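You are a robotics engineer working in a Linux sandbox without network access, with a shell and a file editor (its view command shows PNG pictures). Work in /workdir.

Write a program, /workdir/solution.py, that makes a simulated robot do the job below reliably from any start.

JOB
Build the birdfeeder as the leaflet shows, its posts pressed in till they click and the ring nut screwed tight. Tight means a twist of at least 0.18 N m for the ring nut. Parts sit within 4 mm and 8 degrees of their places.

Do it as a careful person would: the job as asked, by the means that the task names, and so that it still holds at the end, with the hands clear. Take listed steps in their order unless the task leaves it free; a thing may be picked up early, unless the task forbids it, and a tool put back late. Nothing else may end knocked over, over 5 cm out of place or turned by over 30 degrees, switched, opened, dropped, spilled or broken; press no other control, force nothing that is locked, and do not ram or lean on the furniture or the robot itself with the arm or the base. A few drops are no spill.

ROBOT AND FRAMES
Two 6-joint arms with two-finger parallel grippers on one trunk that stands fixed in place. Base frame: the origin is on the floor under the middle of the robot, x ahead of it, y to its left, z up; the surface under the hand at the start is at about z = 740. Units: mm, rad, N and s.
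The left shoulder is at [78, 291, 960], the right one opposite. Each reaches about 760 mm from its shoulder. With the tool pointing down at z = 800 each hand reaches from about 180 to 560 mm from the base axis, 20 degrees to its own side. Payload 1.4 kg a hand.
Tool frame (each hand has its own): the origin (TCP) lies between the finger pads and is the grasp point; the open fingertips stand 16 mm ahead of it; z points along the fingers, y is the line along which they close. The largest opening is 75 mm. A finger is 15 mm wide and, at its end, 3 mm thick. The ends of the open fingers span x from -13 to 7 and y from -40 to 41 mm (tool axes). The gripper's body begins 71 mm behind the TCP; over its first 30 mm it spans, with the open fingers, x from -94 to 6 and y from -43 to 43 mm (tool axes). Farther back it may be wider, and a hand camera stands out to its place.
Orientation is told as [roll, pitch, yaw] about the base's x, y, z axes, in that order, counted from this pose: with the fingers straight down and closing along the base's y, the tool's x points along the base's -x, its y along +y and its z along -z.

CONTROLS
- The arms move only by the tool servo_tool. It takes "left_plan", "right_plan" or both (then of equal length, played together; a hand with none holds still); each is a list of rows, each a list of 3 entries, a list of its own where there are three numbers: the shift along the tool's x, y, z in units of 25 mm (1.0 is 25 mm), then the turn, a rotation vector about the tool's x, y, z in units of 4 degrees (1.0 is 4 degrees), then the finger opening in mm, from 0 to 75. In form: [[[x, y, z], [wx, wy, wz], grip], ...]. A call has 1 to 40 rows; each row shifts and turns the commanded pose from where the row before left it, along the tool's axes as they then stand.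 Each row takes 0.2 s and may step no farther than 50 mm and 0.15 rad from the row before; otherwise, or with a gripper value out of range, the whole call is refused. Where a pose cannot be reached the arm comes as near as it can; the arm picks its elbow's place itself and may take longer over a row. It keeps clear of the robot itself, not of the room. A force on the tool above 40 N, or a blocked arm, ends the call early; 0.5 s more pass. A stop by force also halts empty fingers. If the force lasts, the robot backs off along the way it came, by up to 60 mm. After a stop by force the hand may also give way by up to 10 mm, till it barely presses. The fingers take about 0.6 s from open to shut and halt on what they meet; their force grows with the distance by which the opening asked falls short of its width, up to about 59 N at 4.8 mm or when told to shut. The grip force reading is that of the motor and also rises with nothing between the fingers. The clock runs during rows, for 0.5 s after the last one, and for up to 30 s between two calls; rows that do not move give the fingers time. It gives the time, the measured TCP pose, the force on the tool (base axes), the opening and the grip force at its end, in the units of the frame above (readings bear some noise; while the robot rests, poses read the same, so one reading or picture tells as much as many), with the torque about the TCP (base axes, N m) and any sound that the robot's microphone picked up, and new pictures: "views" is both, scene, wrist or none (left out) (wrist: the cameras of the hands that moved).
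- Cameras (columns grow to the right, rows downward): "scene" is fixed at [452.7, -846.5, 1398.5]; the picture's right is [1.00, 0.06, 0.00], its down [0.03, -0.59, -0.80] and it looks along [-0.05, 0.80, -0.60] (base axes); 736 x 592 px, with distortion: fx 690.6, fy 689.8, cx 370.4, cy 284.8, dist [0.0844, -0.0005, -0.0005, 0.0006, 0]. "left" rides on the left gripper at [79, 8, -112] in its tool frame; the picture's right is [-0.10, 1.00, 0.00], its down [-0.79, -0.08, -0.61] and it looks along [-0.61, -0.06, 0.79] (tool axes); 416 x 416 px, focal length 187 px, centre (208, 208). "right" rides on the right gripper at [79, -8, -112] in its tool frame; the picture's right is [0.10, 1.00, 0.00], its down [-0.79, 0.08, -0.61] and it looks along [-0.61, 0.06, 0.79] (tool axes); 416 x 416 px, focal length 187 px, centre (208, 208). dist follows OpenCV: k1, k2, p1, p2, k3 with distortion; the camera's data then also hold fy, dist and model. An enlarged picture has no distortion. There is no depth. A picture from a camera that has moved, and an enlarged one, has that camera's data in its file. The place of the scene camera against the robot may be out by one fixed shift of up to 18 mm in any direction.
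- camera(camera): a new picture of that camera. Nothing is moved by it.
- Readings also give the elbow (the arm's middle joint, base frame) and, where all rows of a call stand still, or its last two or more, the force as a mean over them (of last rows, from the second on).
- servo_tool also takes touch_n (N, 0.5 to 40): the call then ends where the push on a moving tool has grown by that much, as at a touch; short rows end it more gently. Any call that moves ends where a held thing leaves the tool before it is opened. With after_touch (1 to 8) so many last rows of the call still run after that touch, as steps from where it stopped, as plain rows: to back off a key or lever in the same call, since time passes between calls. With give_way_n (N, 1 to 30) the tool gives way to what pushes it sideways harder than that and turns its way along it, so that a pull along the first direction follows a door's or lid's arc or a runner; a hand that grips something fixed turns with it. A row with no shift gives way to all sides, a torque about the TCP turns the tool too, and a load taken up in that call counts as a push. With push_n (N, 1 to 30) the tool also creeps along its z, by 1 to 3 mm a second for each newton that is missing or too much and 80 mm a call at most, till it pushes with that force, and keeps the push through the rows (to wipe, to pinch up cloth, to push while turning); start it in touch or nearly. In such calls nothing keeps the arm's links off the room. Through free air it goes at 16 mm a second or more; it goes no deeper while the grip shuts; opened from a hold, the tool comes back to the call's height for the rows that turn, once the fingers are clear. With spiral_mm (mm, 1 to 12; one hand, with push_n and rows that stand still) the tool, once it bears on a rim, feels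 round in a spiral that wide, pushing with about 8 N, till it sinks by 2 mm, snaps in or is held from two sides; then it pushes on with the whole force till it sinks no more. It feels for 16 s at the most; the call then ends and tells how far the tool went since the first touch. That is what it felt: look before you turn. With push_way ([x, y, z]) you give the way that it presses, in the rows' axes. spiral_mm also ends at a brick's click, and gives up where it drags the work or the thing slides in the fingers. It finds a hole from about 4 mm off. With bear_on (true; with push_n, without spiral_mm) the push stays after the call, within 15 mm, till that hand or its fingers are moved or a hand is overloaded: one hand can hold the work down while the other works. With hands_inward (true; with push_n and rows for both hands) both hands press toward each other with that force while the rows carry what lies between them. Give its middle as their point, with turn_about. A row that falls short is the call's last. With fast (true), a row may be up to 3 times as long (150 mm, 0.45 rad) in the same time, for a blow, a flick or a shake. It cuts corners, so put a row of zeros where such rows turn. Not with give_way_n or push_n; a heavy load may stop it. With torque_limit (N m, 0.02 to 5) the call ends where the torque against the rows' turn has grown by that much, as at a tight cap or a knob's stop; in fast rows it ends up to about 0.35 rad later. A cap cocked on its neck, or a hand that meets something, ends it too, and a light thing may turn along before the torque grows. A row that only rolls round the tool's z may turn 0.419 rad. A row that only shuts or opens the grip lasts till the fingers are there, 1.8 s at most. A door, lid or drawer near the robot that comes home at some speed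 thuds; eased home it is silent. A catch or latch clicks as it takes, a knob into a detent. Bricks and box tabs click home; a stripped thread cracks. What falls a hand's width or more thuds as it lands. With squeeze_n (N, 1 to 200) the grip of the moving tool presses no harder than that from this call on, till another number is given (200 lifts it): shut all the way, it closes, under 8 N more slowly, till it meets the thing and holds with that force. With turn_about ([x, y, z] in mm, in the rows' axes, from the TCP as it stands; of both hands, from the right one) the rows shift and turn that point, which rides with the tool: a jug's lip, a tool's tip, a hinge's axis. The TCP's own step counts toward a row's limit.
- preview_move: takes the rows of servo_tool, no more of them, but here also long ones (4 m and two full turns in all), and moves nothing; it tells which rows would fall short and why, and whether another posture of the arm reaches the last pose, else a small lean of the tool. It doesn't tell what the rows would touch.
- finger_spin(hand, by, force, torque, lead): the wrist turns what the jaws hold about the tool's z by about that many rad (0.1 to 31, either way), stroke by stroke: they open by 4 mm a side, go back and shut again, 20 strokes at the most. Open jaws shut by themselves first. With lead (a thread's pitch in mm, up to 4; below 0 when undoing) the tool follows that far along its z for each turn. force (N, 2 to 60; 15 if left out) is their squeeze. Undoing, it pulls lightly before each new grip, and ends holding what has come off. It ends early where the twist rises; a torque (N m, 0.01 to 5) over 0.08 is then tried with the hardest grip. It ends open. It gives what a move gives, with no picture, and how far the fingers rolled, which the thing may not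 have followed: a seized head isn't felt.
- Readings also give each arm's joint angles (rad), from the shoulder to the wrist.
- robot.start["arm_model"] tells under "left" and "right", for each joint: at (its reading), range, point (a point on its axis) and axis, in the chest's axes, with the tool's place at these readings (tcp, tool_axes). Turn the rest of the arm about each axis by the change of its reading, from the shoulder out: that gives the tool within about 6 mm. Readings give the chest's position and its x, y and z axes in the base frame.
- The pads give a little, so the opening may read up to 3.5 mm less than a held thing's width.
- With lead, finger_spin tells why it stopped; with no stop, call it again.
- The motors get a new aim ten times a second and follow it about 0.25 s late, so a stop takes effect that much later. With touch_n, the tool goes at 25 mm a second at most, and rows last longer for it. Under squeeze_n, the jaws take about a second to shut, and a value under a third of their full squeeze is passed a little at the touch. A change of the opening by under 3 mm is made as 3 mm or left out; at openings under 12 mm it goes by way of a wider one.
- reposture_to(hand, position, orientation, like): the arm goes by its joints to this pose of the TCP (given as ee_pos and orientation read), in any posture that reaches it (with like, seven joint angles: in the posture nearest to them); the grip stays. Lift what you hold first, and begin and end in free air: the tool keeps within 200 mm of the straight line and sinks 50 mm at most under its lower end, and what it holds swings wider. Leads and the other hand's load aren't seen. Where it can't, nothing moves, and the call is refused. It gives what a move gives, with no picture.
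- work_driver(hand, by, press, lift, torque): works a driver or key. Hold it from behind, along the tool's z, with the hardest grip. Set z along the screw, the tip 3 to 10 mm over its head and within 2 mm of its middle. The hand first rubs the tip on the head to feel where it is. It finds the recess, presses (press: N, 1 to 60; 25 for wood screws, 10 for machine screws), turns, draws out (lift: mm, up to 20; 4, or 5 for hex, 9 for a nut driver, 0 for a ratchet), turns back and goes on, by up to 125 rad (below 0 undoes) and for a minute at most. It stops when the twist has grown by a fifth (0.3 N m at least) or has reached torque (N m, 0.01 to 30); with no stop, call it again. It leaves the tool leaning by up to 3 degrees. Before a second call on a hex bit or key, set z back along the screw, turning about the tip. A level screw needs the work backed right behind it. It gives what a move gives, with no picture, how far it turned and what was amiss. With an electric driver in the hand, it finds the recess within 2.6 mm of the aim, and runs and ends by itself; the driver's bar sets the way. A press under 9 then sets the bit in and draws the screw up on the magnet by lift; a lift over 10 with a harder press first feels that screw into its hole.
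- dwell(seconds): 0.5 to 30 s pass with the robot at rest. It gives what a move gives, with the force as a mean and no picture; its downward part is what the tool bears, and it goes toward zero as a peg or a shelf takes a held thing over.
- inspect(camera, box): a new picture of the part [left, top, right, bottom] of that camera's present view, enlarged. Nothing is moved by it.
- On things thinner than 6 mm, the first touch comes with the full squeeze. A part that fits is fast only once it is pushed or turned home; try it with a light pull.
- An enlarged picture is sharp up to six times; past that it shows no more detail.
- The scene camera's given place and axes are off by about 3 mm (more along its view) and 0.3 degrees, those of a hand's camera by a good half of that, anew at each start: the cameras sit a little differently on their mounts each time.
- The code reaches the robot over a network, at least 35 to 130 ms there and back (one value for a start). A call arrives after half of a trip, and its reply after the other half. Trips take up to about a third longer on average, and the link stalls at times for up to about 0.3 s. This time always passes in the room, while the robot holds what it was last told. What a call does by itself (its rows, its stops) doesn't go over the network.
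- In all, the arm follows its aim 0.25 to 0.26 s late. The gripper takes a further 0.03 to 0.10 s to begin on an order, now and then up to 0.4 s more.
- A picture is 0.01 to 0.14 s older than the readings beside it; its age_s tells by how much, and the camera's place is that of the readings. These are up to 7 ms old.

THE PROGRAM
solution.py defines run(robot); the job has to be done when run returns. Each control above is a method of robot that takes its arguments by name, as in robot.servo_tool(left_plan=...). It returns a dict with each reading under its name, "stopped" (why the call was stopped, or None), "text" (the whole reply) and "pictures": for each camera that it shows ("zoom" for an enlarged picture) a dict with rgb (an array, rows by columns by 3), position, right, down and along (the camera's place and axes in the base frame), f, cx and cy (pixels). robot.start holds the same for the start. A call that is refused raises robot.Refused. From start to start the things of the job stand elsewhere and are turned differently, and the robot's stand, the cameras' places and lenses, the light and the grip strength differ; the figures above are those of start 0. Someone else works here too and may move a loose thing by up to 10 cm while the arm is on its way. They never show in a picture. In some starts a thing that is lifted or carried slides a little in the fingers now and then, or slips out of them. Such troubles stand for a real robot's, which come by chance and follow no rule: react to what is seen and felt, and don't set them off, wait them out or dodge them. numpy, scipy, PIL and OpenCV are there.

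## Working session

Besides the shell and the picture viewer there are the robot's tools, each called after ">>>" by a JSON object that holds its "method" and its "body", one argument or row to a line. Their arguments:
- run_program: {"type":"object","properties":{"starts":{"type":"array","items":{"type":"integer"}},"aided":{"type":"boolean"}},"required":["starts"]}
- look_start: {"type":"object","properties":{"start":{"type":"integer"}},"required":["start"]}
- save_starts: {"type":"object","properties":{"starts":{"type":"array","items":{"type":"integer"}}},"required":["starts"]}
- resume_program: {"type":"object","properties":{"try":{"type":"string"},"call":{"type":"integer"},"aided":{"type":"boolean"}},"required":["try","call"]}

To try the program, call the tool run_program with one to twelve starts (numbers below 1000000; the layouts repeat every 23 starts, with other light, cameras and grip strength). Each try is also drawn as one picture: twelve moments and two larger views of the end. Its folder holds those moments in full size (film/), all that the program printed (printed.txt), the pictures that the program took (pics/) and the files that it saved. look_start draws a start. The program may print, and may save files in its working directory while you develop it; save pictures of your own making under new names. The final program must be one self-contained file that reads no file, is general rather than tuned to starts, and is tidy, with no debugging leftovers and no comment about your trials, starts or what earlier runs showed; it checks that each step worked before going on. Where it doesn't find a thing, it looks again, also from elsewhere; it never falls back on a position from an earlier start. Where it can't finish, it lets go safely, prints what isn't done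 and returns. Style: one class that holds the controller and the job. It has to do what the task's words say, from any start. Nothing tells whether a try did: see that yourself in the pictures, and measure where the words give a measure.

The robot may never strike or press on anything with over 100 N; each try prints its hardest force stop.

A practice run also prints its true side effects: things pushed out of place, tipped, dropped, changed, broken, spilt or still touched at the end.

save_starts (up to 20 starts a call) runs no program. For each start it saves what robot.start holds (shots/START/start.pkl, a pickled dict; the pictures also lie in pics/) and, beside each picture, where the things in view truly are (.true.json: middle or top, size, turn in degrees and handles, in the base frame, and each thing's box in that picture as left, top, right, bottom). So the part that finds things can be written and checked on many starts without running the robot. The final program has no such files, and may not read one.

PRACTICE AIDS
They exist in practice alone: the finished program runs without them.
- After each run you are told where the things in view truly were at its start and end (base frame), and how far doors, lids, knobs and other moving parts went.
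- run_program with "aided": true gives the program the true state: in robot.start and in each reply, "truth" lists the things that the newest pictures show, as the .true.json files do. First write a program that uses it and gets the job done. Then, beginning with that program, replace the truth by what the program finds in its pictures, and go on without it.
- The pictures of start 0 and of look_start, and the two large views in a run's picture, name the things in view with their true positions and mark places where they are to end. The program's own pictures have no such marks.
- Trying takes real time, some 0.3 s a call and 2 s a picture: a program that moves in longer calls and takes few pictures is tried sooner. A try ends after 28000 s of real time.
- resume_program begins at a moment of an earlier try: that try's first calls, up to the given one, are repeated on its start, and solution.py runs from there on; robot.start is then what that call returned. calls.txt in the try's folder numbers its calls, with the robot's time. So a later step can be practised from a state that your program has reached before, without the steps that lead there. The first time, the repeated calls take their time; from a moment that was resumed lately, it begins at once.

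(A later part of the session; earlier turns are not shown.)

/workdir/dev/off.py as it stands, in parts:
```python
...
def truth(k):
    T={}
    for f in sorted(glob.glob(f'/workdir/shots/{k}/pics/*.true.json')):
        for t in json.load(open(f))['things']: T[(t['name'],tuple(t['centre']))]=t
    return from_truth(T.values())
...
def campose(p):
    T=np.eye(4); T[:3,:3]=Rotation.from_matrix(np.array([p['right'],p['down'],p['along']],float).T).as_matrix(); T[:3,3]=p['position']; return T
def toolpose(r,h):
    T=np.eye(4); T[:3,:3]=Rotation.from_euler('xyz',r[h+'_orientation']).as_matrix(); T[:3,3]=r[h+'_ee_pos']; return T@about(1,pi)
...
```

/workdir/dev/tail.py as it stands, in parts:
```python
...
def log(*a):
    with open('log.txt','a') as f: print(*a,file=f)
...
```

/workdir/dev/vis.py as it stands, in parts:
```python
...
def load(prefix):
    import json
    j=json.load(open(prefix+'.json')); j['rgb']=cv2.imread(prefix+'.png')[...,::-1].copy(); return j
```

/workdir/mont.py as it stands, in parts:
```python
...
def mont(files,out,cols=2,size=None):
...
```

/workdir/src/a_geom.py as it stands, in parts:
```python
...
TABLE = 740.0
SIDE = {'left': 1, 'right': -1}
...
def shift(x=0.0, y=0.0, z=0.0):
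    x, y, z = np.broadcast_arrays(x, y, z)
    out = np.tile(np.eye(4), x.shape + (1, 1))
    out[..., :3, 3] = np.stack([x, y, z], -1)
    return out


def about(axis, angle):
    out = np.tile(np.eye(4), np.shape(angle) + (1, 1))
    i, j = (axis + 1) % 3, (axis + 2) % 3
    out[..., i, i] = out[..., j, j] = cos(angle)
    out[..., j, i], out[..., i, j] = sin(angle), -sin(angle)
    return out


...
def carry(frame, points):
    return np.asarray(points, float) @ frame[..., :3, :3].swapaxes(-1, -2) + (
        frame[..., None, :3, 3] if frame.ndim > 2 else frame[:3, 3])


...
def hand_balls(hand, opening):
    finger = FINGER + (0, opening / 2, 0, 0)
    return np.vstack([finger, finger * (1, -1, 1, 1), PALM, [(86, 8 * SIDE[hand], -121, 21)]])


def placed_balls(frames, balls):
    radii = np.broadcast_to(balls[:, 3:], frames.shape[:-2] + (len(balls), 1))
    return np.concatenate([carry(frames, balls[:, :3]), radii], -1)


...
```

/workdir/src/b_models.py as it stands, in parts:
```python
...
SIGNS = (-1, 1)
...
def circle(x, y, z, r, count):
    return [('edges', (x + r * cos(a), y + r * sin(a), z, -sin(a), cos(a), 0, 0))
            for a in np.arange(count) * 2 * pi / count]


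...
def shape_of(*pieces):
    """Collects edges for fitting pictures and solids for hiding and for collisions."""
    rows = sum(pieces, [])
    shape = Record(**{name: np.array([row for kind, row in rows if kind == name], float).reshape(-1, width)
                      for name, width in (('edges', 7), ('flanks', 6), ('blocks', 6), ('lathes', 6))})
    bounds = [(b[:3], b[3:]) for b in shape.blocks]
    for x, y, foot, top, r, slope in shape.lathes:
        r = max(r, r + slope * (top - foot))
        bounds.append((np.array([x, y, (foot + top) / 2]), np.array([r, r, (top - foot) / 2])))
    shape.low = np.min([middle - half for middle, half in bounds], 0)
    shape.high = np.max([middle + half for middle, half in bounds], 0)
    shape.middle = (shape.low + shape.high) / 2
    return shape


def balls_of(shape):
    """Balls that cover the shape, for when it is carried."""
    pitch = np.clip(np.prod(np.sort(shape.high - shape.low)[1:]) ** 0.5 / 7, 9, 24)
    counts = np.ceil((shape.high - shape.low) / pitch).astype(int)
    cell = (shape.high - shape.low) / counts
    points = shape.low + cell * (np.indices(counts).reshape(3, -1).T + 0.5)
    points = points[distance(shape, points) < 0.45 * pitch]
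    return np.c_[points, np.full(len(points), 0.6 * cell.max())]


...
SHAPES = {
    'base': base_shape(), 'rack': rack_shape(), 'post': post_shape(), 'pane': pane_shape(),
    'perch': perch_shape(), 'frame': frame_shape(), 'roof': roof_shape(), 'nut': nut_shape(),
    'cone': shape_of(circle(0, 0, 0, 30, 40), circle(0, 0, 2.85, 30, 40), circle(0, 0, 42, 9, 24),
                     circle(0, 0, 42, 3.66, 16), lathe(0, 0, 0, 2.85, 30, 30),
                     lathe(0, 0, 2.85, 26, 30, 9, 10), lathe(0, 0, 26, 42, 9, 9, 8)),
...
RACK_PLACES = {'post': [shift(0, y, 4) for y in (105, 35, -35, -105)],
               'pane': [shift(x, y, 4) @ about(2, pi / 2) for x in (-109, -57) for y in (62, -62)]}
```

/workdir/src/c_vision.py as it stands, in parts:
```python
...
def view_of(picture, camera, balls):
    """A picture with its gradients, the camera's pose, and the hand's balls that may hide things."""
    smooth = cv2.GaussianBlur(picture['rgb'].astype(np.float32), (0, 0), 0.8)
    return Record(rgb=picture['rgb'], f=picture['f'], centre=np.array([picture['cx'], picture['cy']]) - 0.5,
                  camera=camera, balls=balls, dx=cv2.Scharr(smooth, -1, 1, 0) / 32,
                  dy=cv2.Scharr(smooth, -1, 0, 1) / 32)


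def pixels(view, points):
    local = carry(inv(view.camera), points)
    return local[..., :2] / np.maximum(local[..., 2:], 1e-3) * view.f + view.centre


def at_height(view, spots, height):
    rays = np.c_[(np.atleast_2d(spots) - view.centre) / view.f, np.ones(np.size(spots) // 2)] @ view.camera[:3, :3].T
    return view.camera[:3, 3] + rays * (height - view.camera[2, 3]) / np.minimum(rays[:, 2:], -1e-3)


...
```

View /tmp/m.png

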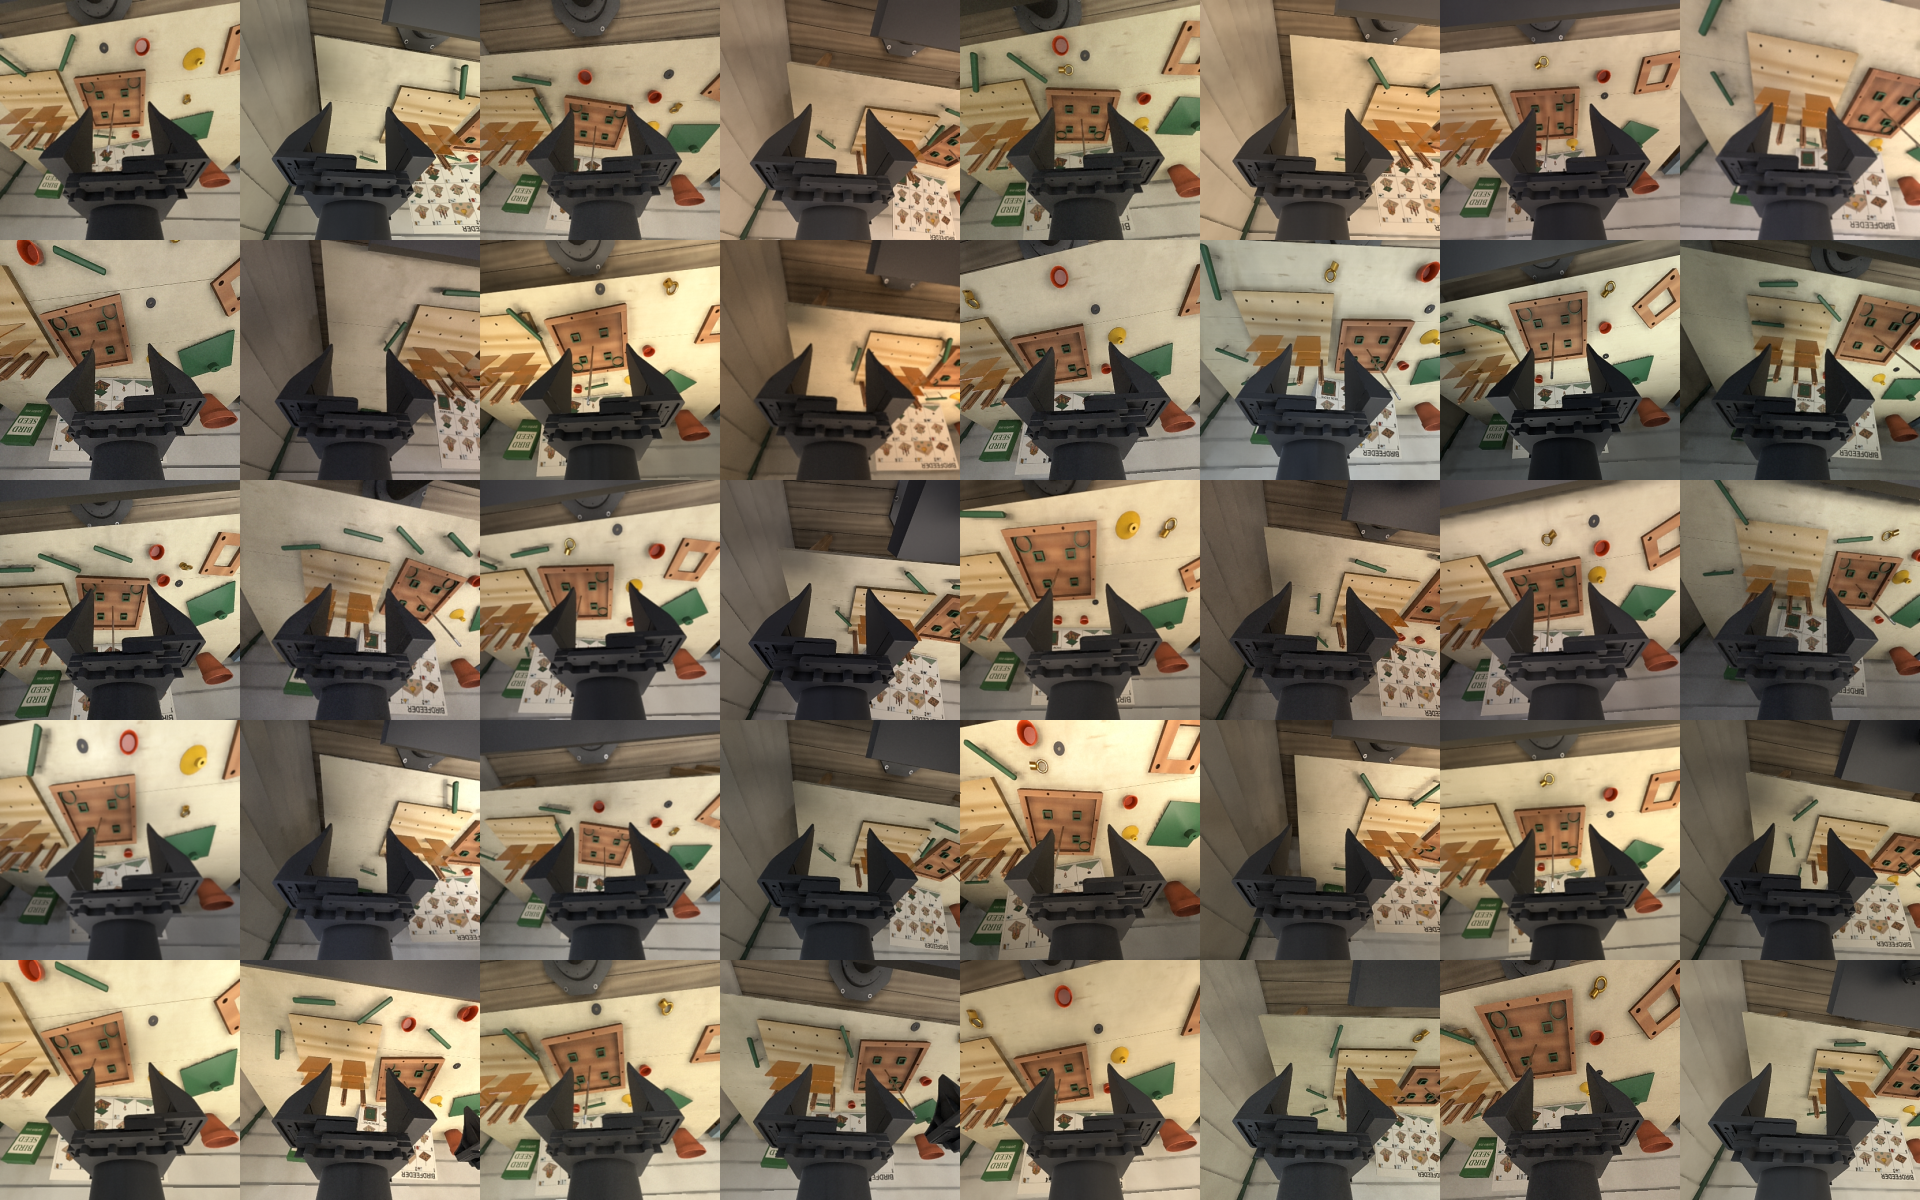

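```bash
cd /workdir; cat >> dev/off.py <<'E'
def start_views(k):
    s=pickle.load(open(f'/workdir/shots/{k}/start.pkl','rb')); out=[]
    for h in SIDE:
        p=s['pictures'][h]; v=view_of(p,campose(p),placed_balls(toolpose(s,h),hand_balls(h,75))); v.hand=h; v.mount=inv(toolpose(s,h))@v.camera; v.k=k
        v.truth=json.load(open(f'/workdir/shots/{k}/pics/000_{h}.true.json'))['things']; out.append(v)
    return out
SHOTS=sorted(int(f.split('/')[-1]) for f in glob.glob('/workdir/shots/*'))
E
cat >> src/c_vision.py <<'E'
def tints(view):
    """Each pixel's log red/green, green/blue and brightness against the table's, and where the table may be."""
    size = len(view.rgb)
    spots = np.indices((size, size))[::-1].reshape(2, -1).T
    x, y, _ = at_height(view, spots, TABLE).T.reshape(3, size, size)
    free = np.ones((size, size), np.uint8)
    depth = (view.balls[:, :3] - view.camera[:3, 3]) @ view.camera[:3, 2]
    for spot, radius, far in zip(pixels(view, view.balls[:, :3]), view.balls[:, 3], depth):
        if far > radius + 15:
            cv2.circle(free, tuple(int(c) for c in spot), int(1.15 * (radius + 3) * view.f / far), 0, -1)
    free = (free > 0) & (x > 100) & (x < 900) & (np.abs(y) < 750)
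    red, green, blue = np.moveaxis(np.log(cv2.GaussianBlur(view.rgb.astype(np.float32), (0, 0), 0.7) + 6), 2, 0)
    tint = np.dstack([red - green, green - blue, green])
    table = tint[free & (x > 200) & (x < 720) & (np.abs(y) < 600)]
    if len(table) < 500:
        return tint, np.zeros_like(free)
    table = table[table[:, 2] >= np.median(table[:, 2])]
    table = table[table[:, 1] <= np.percentile(table[:, 1], 70)]
    tint[..., :2] -= np.median(table[:, :2], axis=0)
    width = int(60 * view.f / max(view.camera[2, 3] - TABLE, 100)) | 1
    tint[..., 2] -= cv2.morphologyEx(green, cv2.MORPH_CLOSE, np.ones((width, width), np.uint8))
    return tint, free


E
cat > /tmp/f5.py <<'E'
exec(open('/workdir/dev/off.py').read())
im=np.full((800,1500,3),255,np.uint8); col=dict(base=(0,100,200),frame=(0,160,255),cone=(0,220,220),cup=(0,0,255),perch=(0,160,0),roof=(100,100,0),washer=(0,0,0),pane=(255,0,255),post=(120,0,120),table=(170,170,170))
S={}
def dot(t,c):
    cv2.circle(im,(int(250+t[0]*400),int(600-t[1]*400)),1,c,-1); cv2.circle(im,(int(1100+t[1]*280),int(100-t[2]*300)),1,c,-1)
for k in SHOTS:
  for v in start_views(k):
    t,free=tints(v)
    P=t[free]; P=P[np.random.choice(len(P),100)]
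    for p in P: dot(p,col['table'])
    for th in v.truth:
        kind=th['name'].split()[-1]; l,tp,r,b=th['box']; l=max(l,0);tp=max(tp,0)
        f=free[tp:b,l:r]
        if f.size<30 or f.mean()<.9 or kind not in col: continue
        q=t[tp:b,l:r][f]; d=norm(q*[1,1,.4],axis=1); fr=dict(perch=.15,pane=.3,post=.2,frame=.3).get(kind,.45); q=q[d>np.quantile(d,1-fr)]
        S.setdefault(kind,[]).append(np.median(q,0))
        for p in q[np.random.choice(len(q),25)]: dot(p,col[kind])
for k,s in S.items(): print(k,len(s),np.min(s,0),np.median(s,0),np.max(s,0))
for a in np.arange(-.5,1.6,.5):
    cv2.putText(im,'%.1f'%a,(int(250+a*400),790),0,.5,(0,0,0)); cv2.putText(im,'%.1f'%a,(0,int(600-a*400)),0,.5,(0,0,0));cv2.putText(im,'%.1f'%a,(int(1100+a*280),790),0,.5,(0,0,0)); cv2.putText(im,'%.1f'%-a,(900,int(100+a*300)),0,.5,(0,0,0))
cv2.imwrite('/tmp/m.png',im)
E
python3 /tmp/f5.py
```

```text
Traceback (most recent call last):
  File "/tmp/f5.py", line 12, in <module>
    kind=th['name'].split()[-1]; l,tp,r,b=th['box']; l=max(l,0);tp=max(tp,0)
                                          ~~^^^^^^^
KeyError: 'box'
```

View /tmp/m.png

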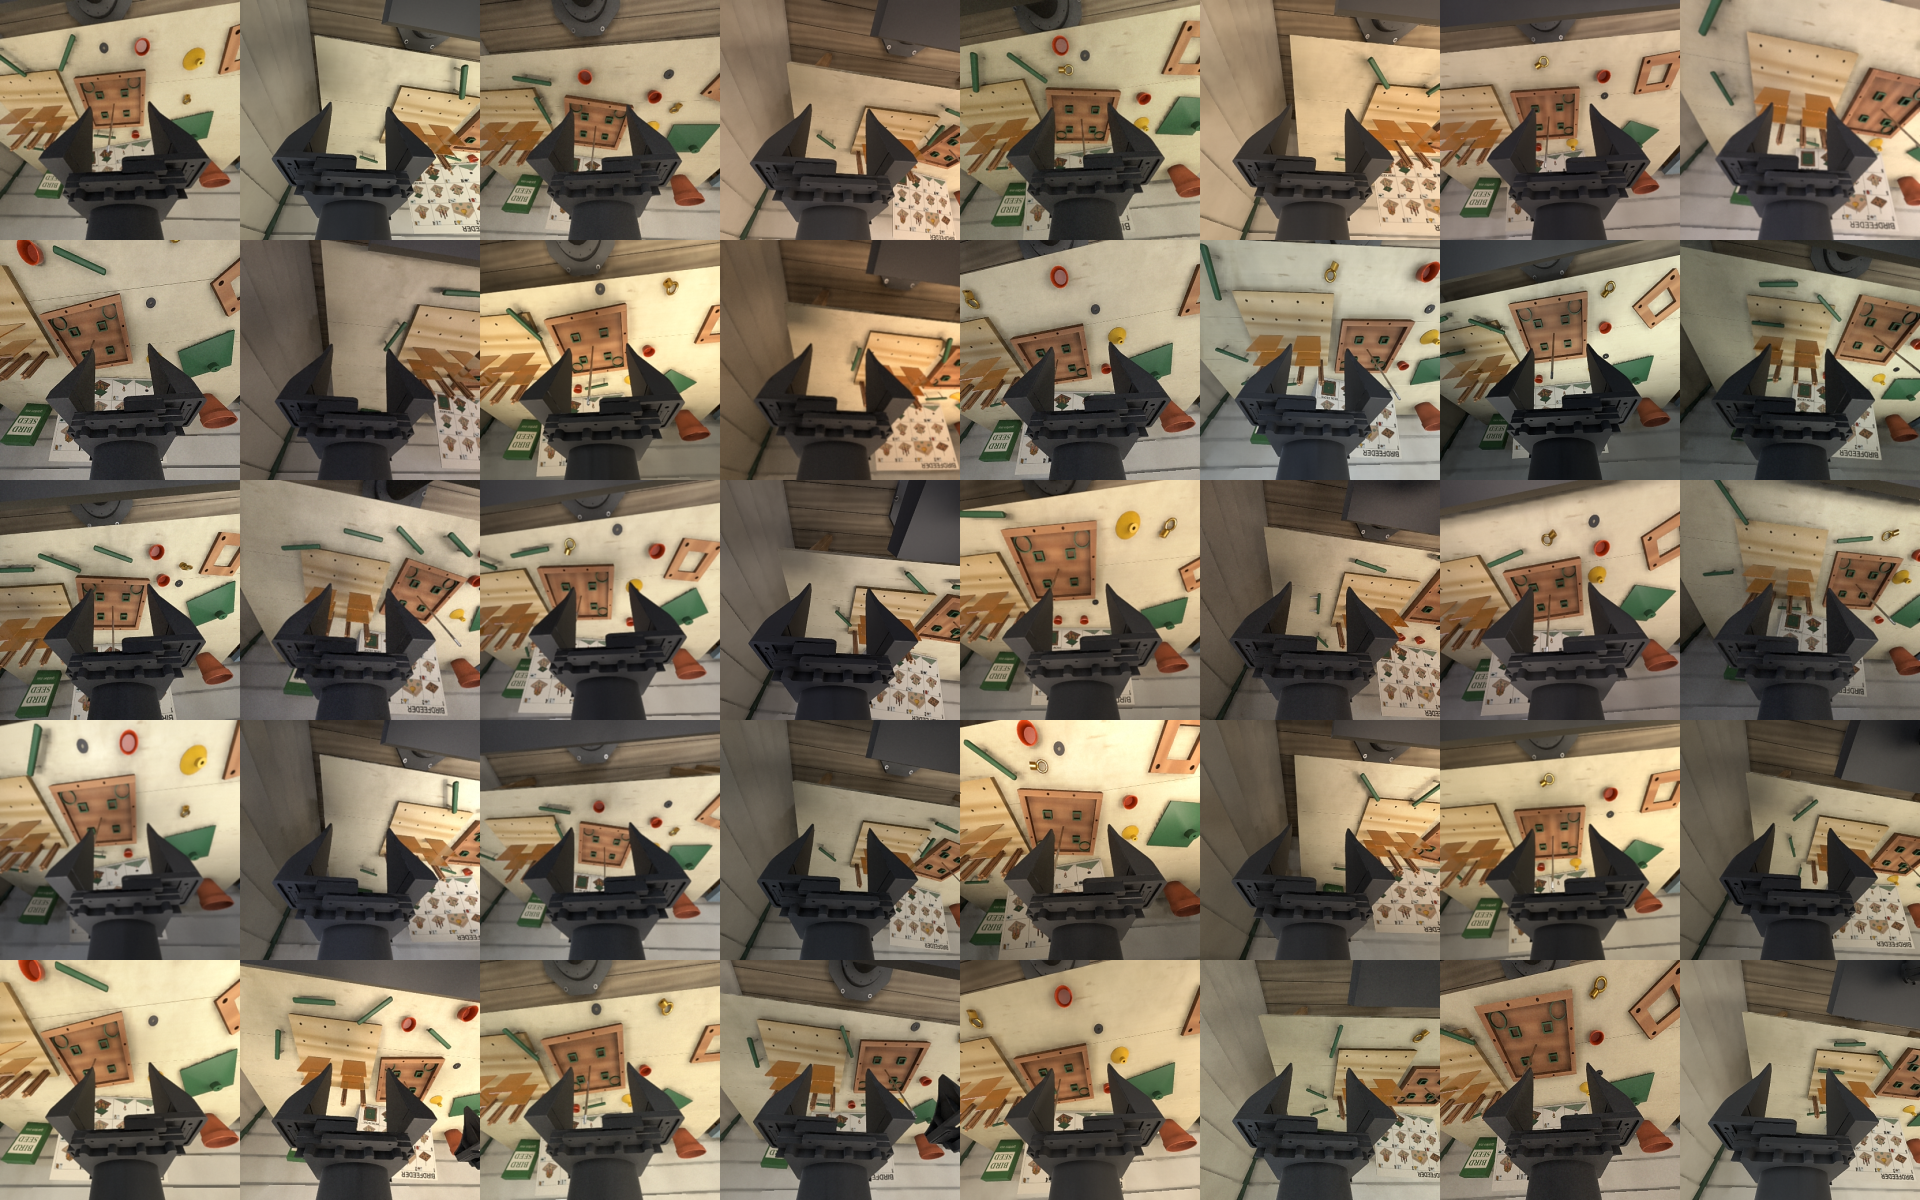

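```bash
cd /workdir; sed -i "s/    for th in v.truth:/    for th in [t for t in v.truth if 'box' in t]:/" /tmp/f5.py; python3 /tmp/f5.py && python3 -c "
import cv2; cv2.imwrite('/tmp/m.png',cv2.resize(cv2.imread('/tmp/m.png'),None,fx=.75,fy=.75,interpolation=cv2.INTER_AREA))"
```

```text
cone 25 [ 0.1   0.62 -0.38] [ 0.18  0.93 -0.28] [ 0.21  1.19 -0.17]
pane 153 [ 0.18  0.24 -0.7 ] [ 0.33  0.48 -0.46] [ 0.51  0.75 -0.09]
perch 148 [-0.49  0.04 -1.4 ] [-0.33  0.17 -0.71] [ 0.38  0.58 -0.3 ]
cup 69 [ 0.53  0.17 -1.63] [ 0.91  0.44 -1.36] [ 1.19  0.85 -0.71]
frame 32 [ 0.25  0.15 -1.28] [ 0.27  0.19 -0.45] [ 0.34  0.33 -0.31]
washer 36 [-0.04 -0.15 -1.49] [-0.02 -0.12 -1.01] [ 0.2  -0.04 -0.81]
base 30 [ 0.27  0.14 -0.75] [ 0.29  0.23 -0.46] [ 0.36  0.48 -0.14]
post 21 [ 0.28  0.22 -1.18] [ 0.32  0.31 -0.93] [ 0.41  0.74 -0.34]
roof 29 [-0.52  0.16 -0.72] [-0.44  0.19 -0.14] [-0.23  0.24 -0.06]
```

```bash
cd /workdir; python3 - <<'E'
s=open('src/b_models.py').read()
s=s.replace('''def balls_of(shape):''','''def joined(members):
    """One shape from (shape, shift) pairs."""
    return shape_of(*([(name, np.r_[row[:axes] + offset[:axes], row[axes:]]) for row in getattr(shape, name)]
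                      for shape, offset in members for name, axes in (('edges', 3), ('blocks', 3))))


def balls_of(shape):''') if False else s
s=s.replace('''    shape.middle = (shape.low + shape.high) / 2
''','''    shape.middle = (shape.low + shape.high) / 2
''')
s=s.replace('''def balls_of(shape):''','''def hulls(shape):
    """Corner points of each of the shape's solids."""
    angles = np.arange(12) * pi / 6
    return [b[:3] + b[3:] * list(product(SIGNS, repeat=3)) for b in shape.blocks] + [
        np.vstack([np.c_[x + radius * cos(angles), y + radius * sin(angles), np.full(12, z)]
                   for z, radius in ((foot, r), (top, r + slope * (top - foot)))])
        for x, y, foot, top, r, slope in shape.lathes]


def balls_of(shape):''')
open('src/b_models.py','w').write(s)
s=open('src/c_vision.py').read()
i=s.index('def tints')
s=s[:i]+'''def colours(view):
    """Masks of the parts' colours, judged against the table's, and of where the table may show."""
    size = len(view.rgb)
    x, y, _ = at_height(view, np.indices((size, size))[::-1].reshape(2, -1).T, TABLE).T.reshape(3, size, size)
    free = np.ones((size, size), np.uint8)
    depth = (view.balls[:, :3] - view.camera[:3, 3]) @ view.camera[:3, 2]
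    for spot, radius, far in zip(pixels(view, view.balls[:, :3]), view.balls[:, 3], depth):
        if far > radius + 15:
            cv2.circle(free, tuple(int(c) for c in spot), int(1.15 * (radius + 3) * view.f / far), 0, -1)
    free = (free > 0) & (x > 100) & (x < 1000) & (np.abs(y) < 800)
    red, green, blue = np.moveaxis(np.log(cv2.GaussianBlur(view.rgb.astype(np.float32), (0, 0), 0.7) + 6), 2, 0)
    tint = np.dstack([red - green, green - blue, green])
    table = tint[free & (x > 200) & (x < 720) & (np.abs(y) < 600)]
    if len(table) < 500:
        table, free = tint.reshape(-1, 3), np.zeros_like(free)
    table = table[table[:, 2] >= np.median(table[:, 2])]
    table = table[table[:, 1] <= np.percentile(table[:, 1], 70)]
    a, b = np.moveaxis(tint[..., :2] - np.median(table[:, :2], axis=0), 2, 0)
    width = int(60 * view.f / max(view.camera[2, 3] - TABLE, 100)) | 1
    shade = green - cv2.morphologyEx(green, cv2.MORPH_CLOSE, np.ones((width, width), np.uint8))
    verdant, wood = a < -0.15, (a > 0.18) & (a < 0.55) & (b > 0.05) & (b < 0.55)
    amber = (a > 0.2) & (a < 0.7) & (b > 0.3)
    masks = dict(base=wood | verdant, frame=wood, post=wood, pane=amber, rack=wood | amber, roof=verdant,
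                 perch=verdant, cup=a > 0.48, cone=(b > 0.45) & (a > 0) & (a < 0.33) & (b > 2.5 * a),
                 nut=(b > 0.22) & (a > 0.02) & (a < 0.4) & (b > 1.5 * a),
                 washer=(shade < -0.5) & (np.abs(a) < 0.15) & (b < 0.06))
    return {kind: mask & free for kind, mask in masks.items()}, free


def silhouette(view, solids, where, border):
    """The outline of the solids filled in, with a margin round it, and its corner in the picture."""
    polygons = [pixels(view, carry(where, corners)).clip(-400, 800) for corners in solids]
    every = np.vstack(polygons)
    corner = np.floor(every.min(0)).astype(int) - border
    canvas = np.zeros((np.ceil(every.max(0)).astype(int) + border + 1 - corner)[::-1], np.uint8)
    for polygon in polygons:
        cv2.fillConvexPoly(canvas, cv2.convexHull(np.round((polygon - corner) * 8).astype(np.int32)), 1, 8, 3)
    return canvas, corner


def likeness(view, mask, free, solids, where, reach):
    """Slides the solids' silhouette over the mask. Returns the best score and the pose there."""
    inside, corner = silhouette(view, solids, where, 6)
    around = cv2.dilate(inside, np.ones((11, 11), np.uint8)) - cv2.dilate(inside, np.ones((3, 3), np.uint8))
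    size = (inside.shape[1] + 2 * reach, inside.shape[0] + 2 * reach)
    cut = np.array([[1, 0, reach - corner[0]], [0, 1, reach - corner[1]]], float)
    mask, free = (cv2.warpAffine(image.astype(np.float32), cut, size) for image in (mask, free))
    inside, around = (image.astype(np.float32) / max(image.sum(), 1) for image in (inside, around))
    score = (cv2.matchTemplate(mask, 1.3 * inside - around, cv2.TM_CCORR)
             - 0.3 * cv2.matchTemplate(free, inside, cv2.TM_CCORR))
    _, best, _, spot = cv2.minMaxLoc(score)
    middle = carry(where, np.vstack(solids).mean(0))
    return best, shift(*(at_height(view, pixels(view, middle) + spot - reach, middle[2])[0] - middle)) @ where


def guesses(view, mask, free, solids, attitudes):
    """For each patch of the mask, the poses on the table that would explain it, the best first."""
    corners = np.vstack(solids)
    size = np.ptp(corners, axis=0).max()
    count, _, stats, centres = cv2.connectedComponentsWithStats(
        cv2.morphologyEx(mask.astype(np.uint8), cv2.MORPH_CLOSE, np.ones((3, 3), np.uint8)))
    out = []
    for (_, _, width, height, area), centre in zip(stats[1:], centres[1:]):
        scale = view.f / ((at_height(view, centre, TABLE)[0] - view.camera[:3, 3]) @ view.camera[:3, 2])
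        if area < 12 or not 0.4 < max(width, height) / (size * scale) < 6:
            continue
        options = []
        for attitude in attitudes:
            middle = carry(attitude, corners.mean(0)) + (0, 0, TABLE)
            where = shift(*(at_height(view, centre, middle[2])[0] - middle)) @ shift(z=TABLE) @ attitude
            for reach in (max(width, height) // 2 + 4, 6):
                score, where = likeness(view, mask, free, solids, where, reach)
            options.append(Record(score=score, pose=where))
        out.append(sorted(options, key=lambda option: -option.score))
    return sorted(out, key=lambda options: -options[0].score)


'''
open('src/c_vision.py','w').write(s)
E
cat > /tmp/f6.py <<'E'
exec(open('/workdir/dev/off.py').read())
def yaws(n,span=360): return about(2,radians(np.arange(n)*span/n))
ATT=dict(base=yaws(9,90),frame=yaws(9,90),roof=yaws(9,90),cup=yaws(1),cone=yaws(1),washer=yaws(1),rack=yaws(24),
 perch=np.vstack([yaws(18,180),yaws(24)@shift(z=6)@about(0,pi/2)]),nut=yaws(16)@shift(z=10)@about(0,pi/2))
SOL={k:hulls(SHAPES[k]) for k in ATT}; SOL['rack']=[carry(p,c) for k in RACK_PLACES for p in RACK_PLACES[k] for c in hulls(SHAPES[k])]
SOL['perch']=SOL['perch'][:3]
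R={k:([],[],[]) for k in ATT}; t0=time.time()
for k in SHOTS[int(sys.argv[1])::2]:
  W=truth(k)
  for v in start_views(k):
    M,free=colours(v)
    for kind in ATT:
        for o in guesses(v,M[kind],free,SOL[kind],ATT[kind]):
            c=carry(o[0].pose,SHAPES[kind].middle)
            d=min([norm(carry(p,SHAPES[kind].middle)[:2]-c[:2]) for n,p in W if n==kind]+[999])
            R[kind][int(d>45)].append((round(o[0].score,2),k,v.hand[0],int(c[0]),int(c[1])))
for kind,(g,b,_) in R.items():
    print(kind,'good',len(g),np.percentile([x[0] for x in g],[10,25,50,75]) if g else '','bad',len(b),sorted(b)[::-1][:5 if g else 24])
print(time.time()-t0)
E
(python3 /tmp/f6.py 0 > /tmp/o1 2>&1 & python3 /tmp/f6.py 1 >/tmp/o2 2>&1; wait); cat /tmp/o1 /tmp/o2
```

```text
Traceback (most recent call last):
  File "/tmp/f6.py", line 13, in <module>
    for o in guesses(v,M[kind],free,SOL[kind],ATT[kind]):
             ~~~~~~~^^^^^^^^^^^^^^^^^^^^^^^^^^^^^^^^^^^^
  File "/workdir/src/c_vision.py", line 218, in guesses
    score, where = likeness(view, mask, free, solids, where, reach)
                   ~~~~~~~~^^^^^^^^^^^^^^^^^^^^^^^^^^^^^^^^^^^^^^^^
  File "/workdir/src/c_vision.py", line 195, in likeness
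    score = (cv2.matchTemplate(mask, 1.3 * inside - around, cv2.TM_CCORR)
             ~~~~~~~~~~~~~~~~~^^^^^^^^^^^^^^^^^^^^^^^^^^^^^^^^^^^^^^^^^^^
cv2.error: OpenCV(4.12.0) /io/opencv/modules/imgproc/src/templmatch.cpp:1168: error: (-215:Assertion failed) (depth == CV_8U || depth == CV_32F) && type == _templ.type() && _img.dims() <= 2 in function 'matchTemplate'

Traceback (most recent call last):
  File "/tmp/f6.py", line 13, in <module>
    for o in guesses(v,M[kind],free,SOL[kind],ATT[kind]):
             ~~~~~~~^^^^^^^^^^^^^^^^^^^^^^^^^^^^^^^^^^^^
  File "/workdir/src/c_vision.py", line 218, in guesses
    score, where = likeness(view, mask, free, solids, where, reach)
                   ~~~~~~~~^^^^^^^^^^^^^^^^^^^^^^^^^^^^^^^^^^^^^^^^
  File "/workdir/src/c_vision.py", line 195, in likeness
    score = (cv2.matchTemplate(mask, 1.3 * inside - around, cv2.TM_CCORR)
             ~~~~~~~~~~~~~~~~~^^^^^^^^^^^^^^^^^^^^^^^^^^^^^^^^^^^^^^^^^^^
cv2.error: OpenCV(4.12.0) /io/opencv/modules/imgproc/src/templmatch.cpp:1168: error: (-215:Assertion failed) (depth == CV_8U || depth == CV_32F) && type == _templ.type() && _img.dims() <= 2 in function 'matchTemplate'
```

```bash
cd /workdir; sed -i 's|inside, around = (image.astype(np.float32) / max(image.sum(), 1) for image|inside, around = (np.float32(image / max(image.sum(), 1)) for image|' src/c_vision.py; export OMP_NUM_THREADS=1 OPENBLAS_NUM_THREADS=1; (python3 /tmp/f6.py 0 > /tmp/o1 2>&1 & python3 /tmp/f6.py 1 >/tmp/o2 2>&1; wait); cat /tmp/o1 /tmp/o2 | sed 's/ //g'
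```

```text
basegood22[0.50.510.560.62]bad163[(0.56,31,'r',452,-40),(0.45,23,'r',516,-13),(0.39,46,'r',514,-21),(0.38,52,'l',603,-452),(0.37,27,'l',580,559)]
framegood14[0.170.240.290.37]bad142[(0.53,4,'l',495,202),(0.52,27,'r',402,191),(0.52,23,'r',500,42),(0.52,10,'r',451,-12),(0.51,46,'r',504,45)]
roofgood17[0.550.610.710.81]bad79[(0.89,8,'l',514,380),(0.59,4,'l',880,-299),(0.53,27,'l',876,-291),(0.52,50,'l',893,-316),(0.45,6,'r',540,336)]
cupgood42[0.280.390.460.62]bad51[(0.83,0,'l',927,669),(0.72,25,'l',923,693),(0.69,48,'l',917,685),(0.68,8,'l',927,510),(0.67,6,'l',911,578)]
conegood14[0.590.70.810.9]bad17[(0.76,8,'r',566,264),(0.34,31,'r',515,154),(0.04,6,'l',262,-213),(0.03,33,'l',279,371),(0.02,50,'l',195,385)]
washergood18[0.320.670.760.83]bad412[(0.91,4,'l',975,-280),(0.88,25,'r',658,259),(0.87,27,'l',809,603),(0.86,46,'l',678,232),(0.84,31,'l',964,750)]
rackgood23[0.30.370.40.45]bad86[(0.56,52,'l',467,-317),(0.53,48,'l',471,-189),(0.49,8,'l',547,-400),(0.48,2,'l',469,-191),(0.44,29,'r',373,-174)]
perchgood58[0.260.510.670.72]bad70[(0.94,27,'r',857,-679),(0.93,10,'l',854,-634),(0.92,33,'r',813,23),(0.9,33,'l',858,-637),(0.87,50,'r',754,-602)]
nutgood0bad349[(0.94,31,'r',513,130),(0.83,6,'l',265,-192),(0.83,2,'l',505,351),(0.81,27,'r',501,-59),(0.8,48,'l',492,-237),(0.8,48,'l',492,-237),(0.8,29,'l',268,-190),(0.8,6,'r',249,-183),(0.79,27,'r',550,329),(0.78,50,'l',220,368),(0.78,8,'l',713,-459),(0.76,33,'l',277,350),(0.75,31,'r',611,-344),(0.75,8,'r',630,-230),(0.74,50,'r',544,323),(0.74,29,'r',218,-175),(0.73,4,'r',495,-112),(0.71,50,'l',391,-142),(0.7,50,'l',392,-140),(0.7,48,'r',555,-93),(0.7,27,'r',500,-117),(0.69,8,'r',566,244),(0.69,6,'l',526,-261),(0.68,25,'l',516,360)]
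68.21192717552185
basegood30[0.450.530.610.67]bad137[(0.54,34,'r',427,-105),(0.48,49,'r',480,-18),(0.47,47,'r',540,33),(0.38,5,'r',479,-77),(0.37,5,'r',482,-78)]
framegood16[0.30.360.490.68]bad142[(0.61,24,'r',620,116),(0.58,34,'r',366,-82),(0.56,24,'l',591,110),(0.55,47,'l',595,108),(0.54,1,'l',586,110)]
roofgood18[0.30.480.580.76]bad90[(0.9,7,'r',676,383),(0.8,47,'l',648,478),(0.34,53,'r',675,387),(0.23,1,'l',993,-436),(0.22,3,'l',944,719)]
cupgood38[0.250.440.590.68]bad48[(0.84,53,'l',926,601),(0.83,9,'l',915,474),(0.81,11,'r',929,564),(0.8,49,'l',917,490),(0.76,32,'l',914,475)]
conegood21[0.130.360.690.73]bad13[(0.34,5,'r',590,153),(-0.09,30,'l',228,182),(-0.11,1,'l',450,351),(-0.13,51,'l',272,274),(-0.13,28,'l',270,270)]
washergood24[0.040.350.740.79]bad383[(0.95,34,'l',760,471),(0.94,34,'r',957,355),(0.9,11,'l',822,-769),(0.89,11,'l',728,435),(0.88,49,'l',713,389)]
rackgood25[0.330.370.440.5]bad85[(0.62,26,'l',444,-348),(0.62,3,'l',442,-345),(0.6,49,'l',441,-348),(0.39,26,'r',447,-63),(0.38,47,'l',442,50)]
perchgood58[0.310.570.660.71]bad85[(1.0,49,'l',944,-581),(0.97,7,'r',735,-701),(0.96,3,'l',947,-576),(0.91,28,'r',813,-656),(0.9,30,'l',941,-488)]
nutgood0bad349[(0.87,30,'l',545,168),(0.87,1,'r',526,-136),(0.86,28,'l',614,181),(0.86,1,'r',532,-130),(0.86,1,'r',526,-137),(0.84,5,'r',593,132),(0.83,51,'l',614,187),(0.82,30,'l',239,190),(0.81,26,'r',650,71),(0.8,49,'r',640,61),(0.8,49,'r',637,62),(0.8,26,'r',644,71),(0.79,30,'r',586,144),(0.78,28,'r',544,-373),(0.78,26,'l',579,-401),(0.78,9,'l',500,-303),(0.78,9,'l',387,139),(0.77,47,'r',517,-142),(0.77,32,'l',253,-61),(0.76,9,'l',497,-295),(0.76,1,'l',460,357),(0.75,26,'l',583,-397),(0.75,9,'l',498,-298),(0.74,51,'l',583,-337)]
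58.868107080459595
```

```bash
cd /workdir; cat > /tmp/f7.py <<'E'
exec(open('/workdir/dev/off.py').read())
ims=[]
for k,h in ((0,0),(5,1),(7,1),(10,0),(25,0),(3,1)):
    v=start_views(k)[h]; M,free=colours(v); im=np.full((416,416,3),200,np.uint8); im[~free]=90
    for kind,c in dict(nut=(255,150,0),frame=(0,100,200),pane=(255,0,255),cone=(0,220,220),cup=(0,0,255),perch=(0,160,0),washer=(0,0,0)).items(): im[M[kind]]=c
    ims+=[v.rgb[:300,:,::-1],im[:300]]
mont(ims,'/tmp/m.png',4)
E
python3 /tmp/f7.py
```

```text
(no output)
```

View /tmp/m.png

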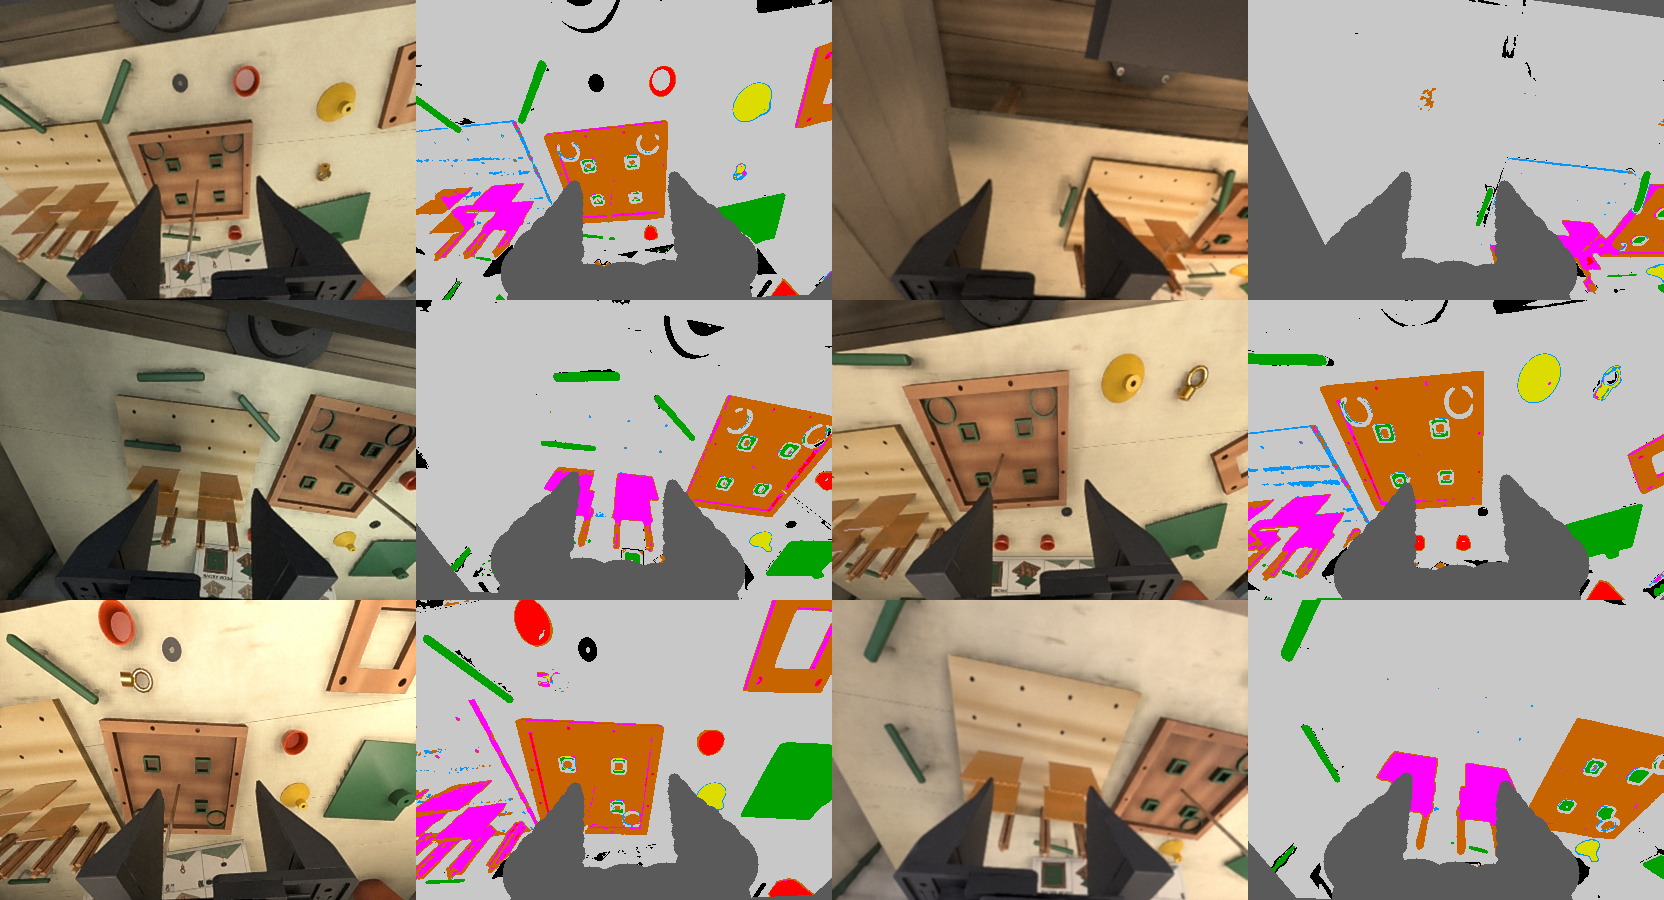

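```bash
cd /workdir; cat > /tmp/f8.py <<'E'
exec(open('/workdir/dev/off.py').read())
ims=[]
for k,h in ((0,0),(10,0),(25,0)):
    v=start_views(k)[h]; M,free=colours(v); S=hulls(SHAPES['base'])
    o=guesses(v,M['base'],free,S,about(2,radians(np.arange(0,90,10))))[0]; print([round(x.score,2) for x in o])
    c,corner=silhouette(v,S,o[0].pose,6); im=v.rgb[...,::-1].copy()
    cv2.drawContours(im,cv2.findContours(c,cv2.RETR_LIST,cv2.CHAIN_APPROX_NONE)[0],-1,(255,0,0),1,offset=tuple(map(int,corner))); ims.append(im[:300])
mont(ims,'/tmp/m.png',3)
E
python3 /tmp/f8.py
```

```text
[0.63, 0.55, 0.5, 0.48, 0.45, 0.42, 0.4, 0.39, 0.38]
[0.58, 0.53, 0.48, 0.45, 0.43, 0.41, 0.4, 0.4, 0.4]
[0.52, 0.48, 0.44, 0.44, 0.4, 0.4, 0.38, 0.38, 0.33]
```

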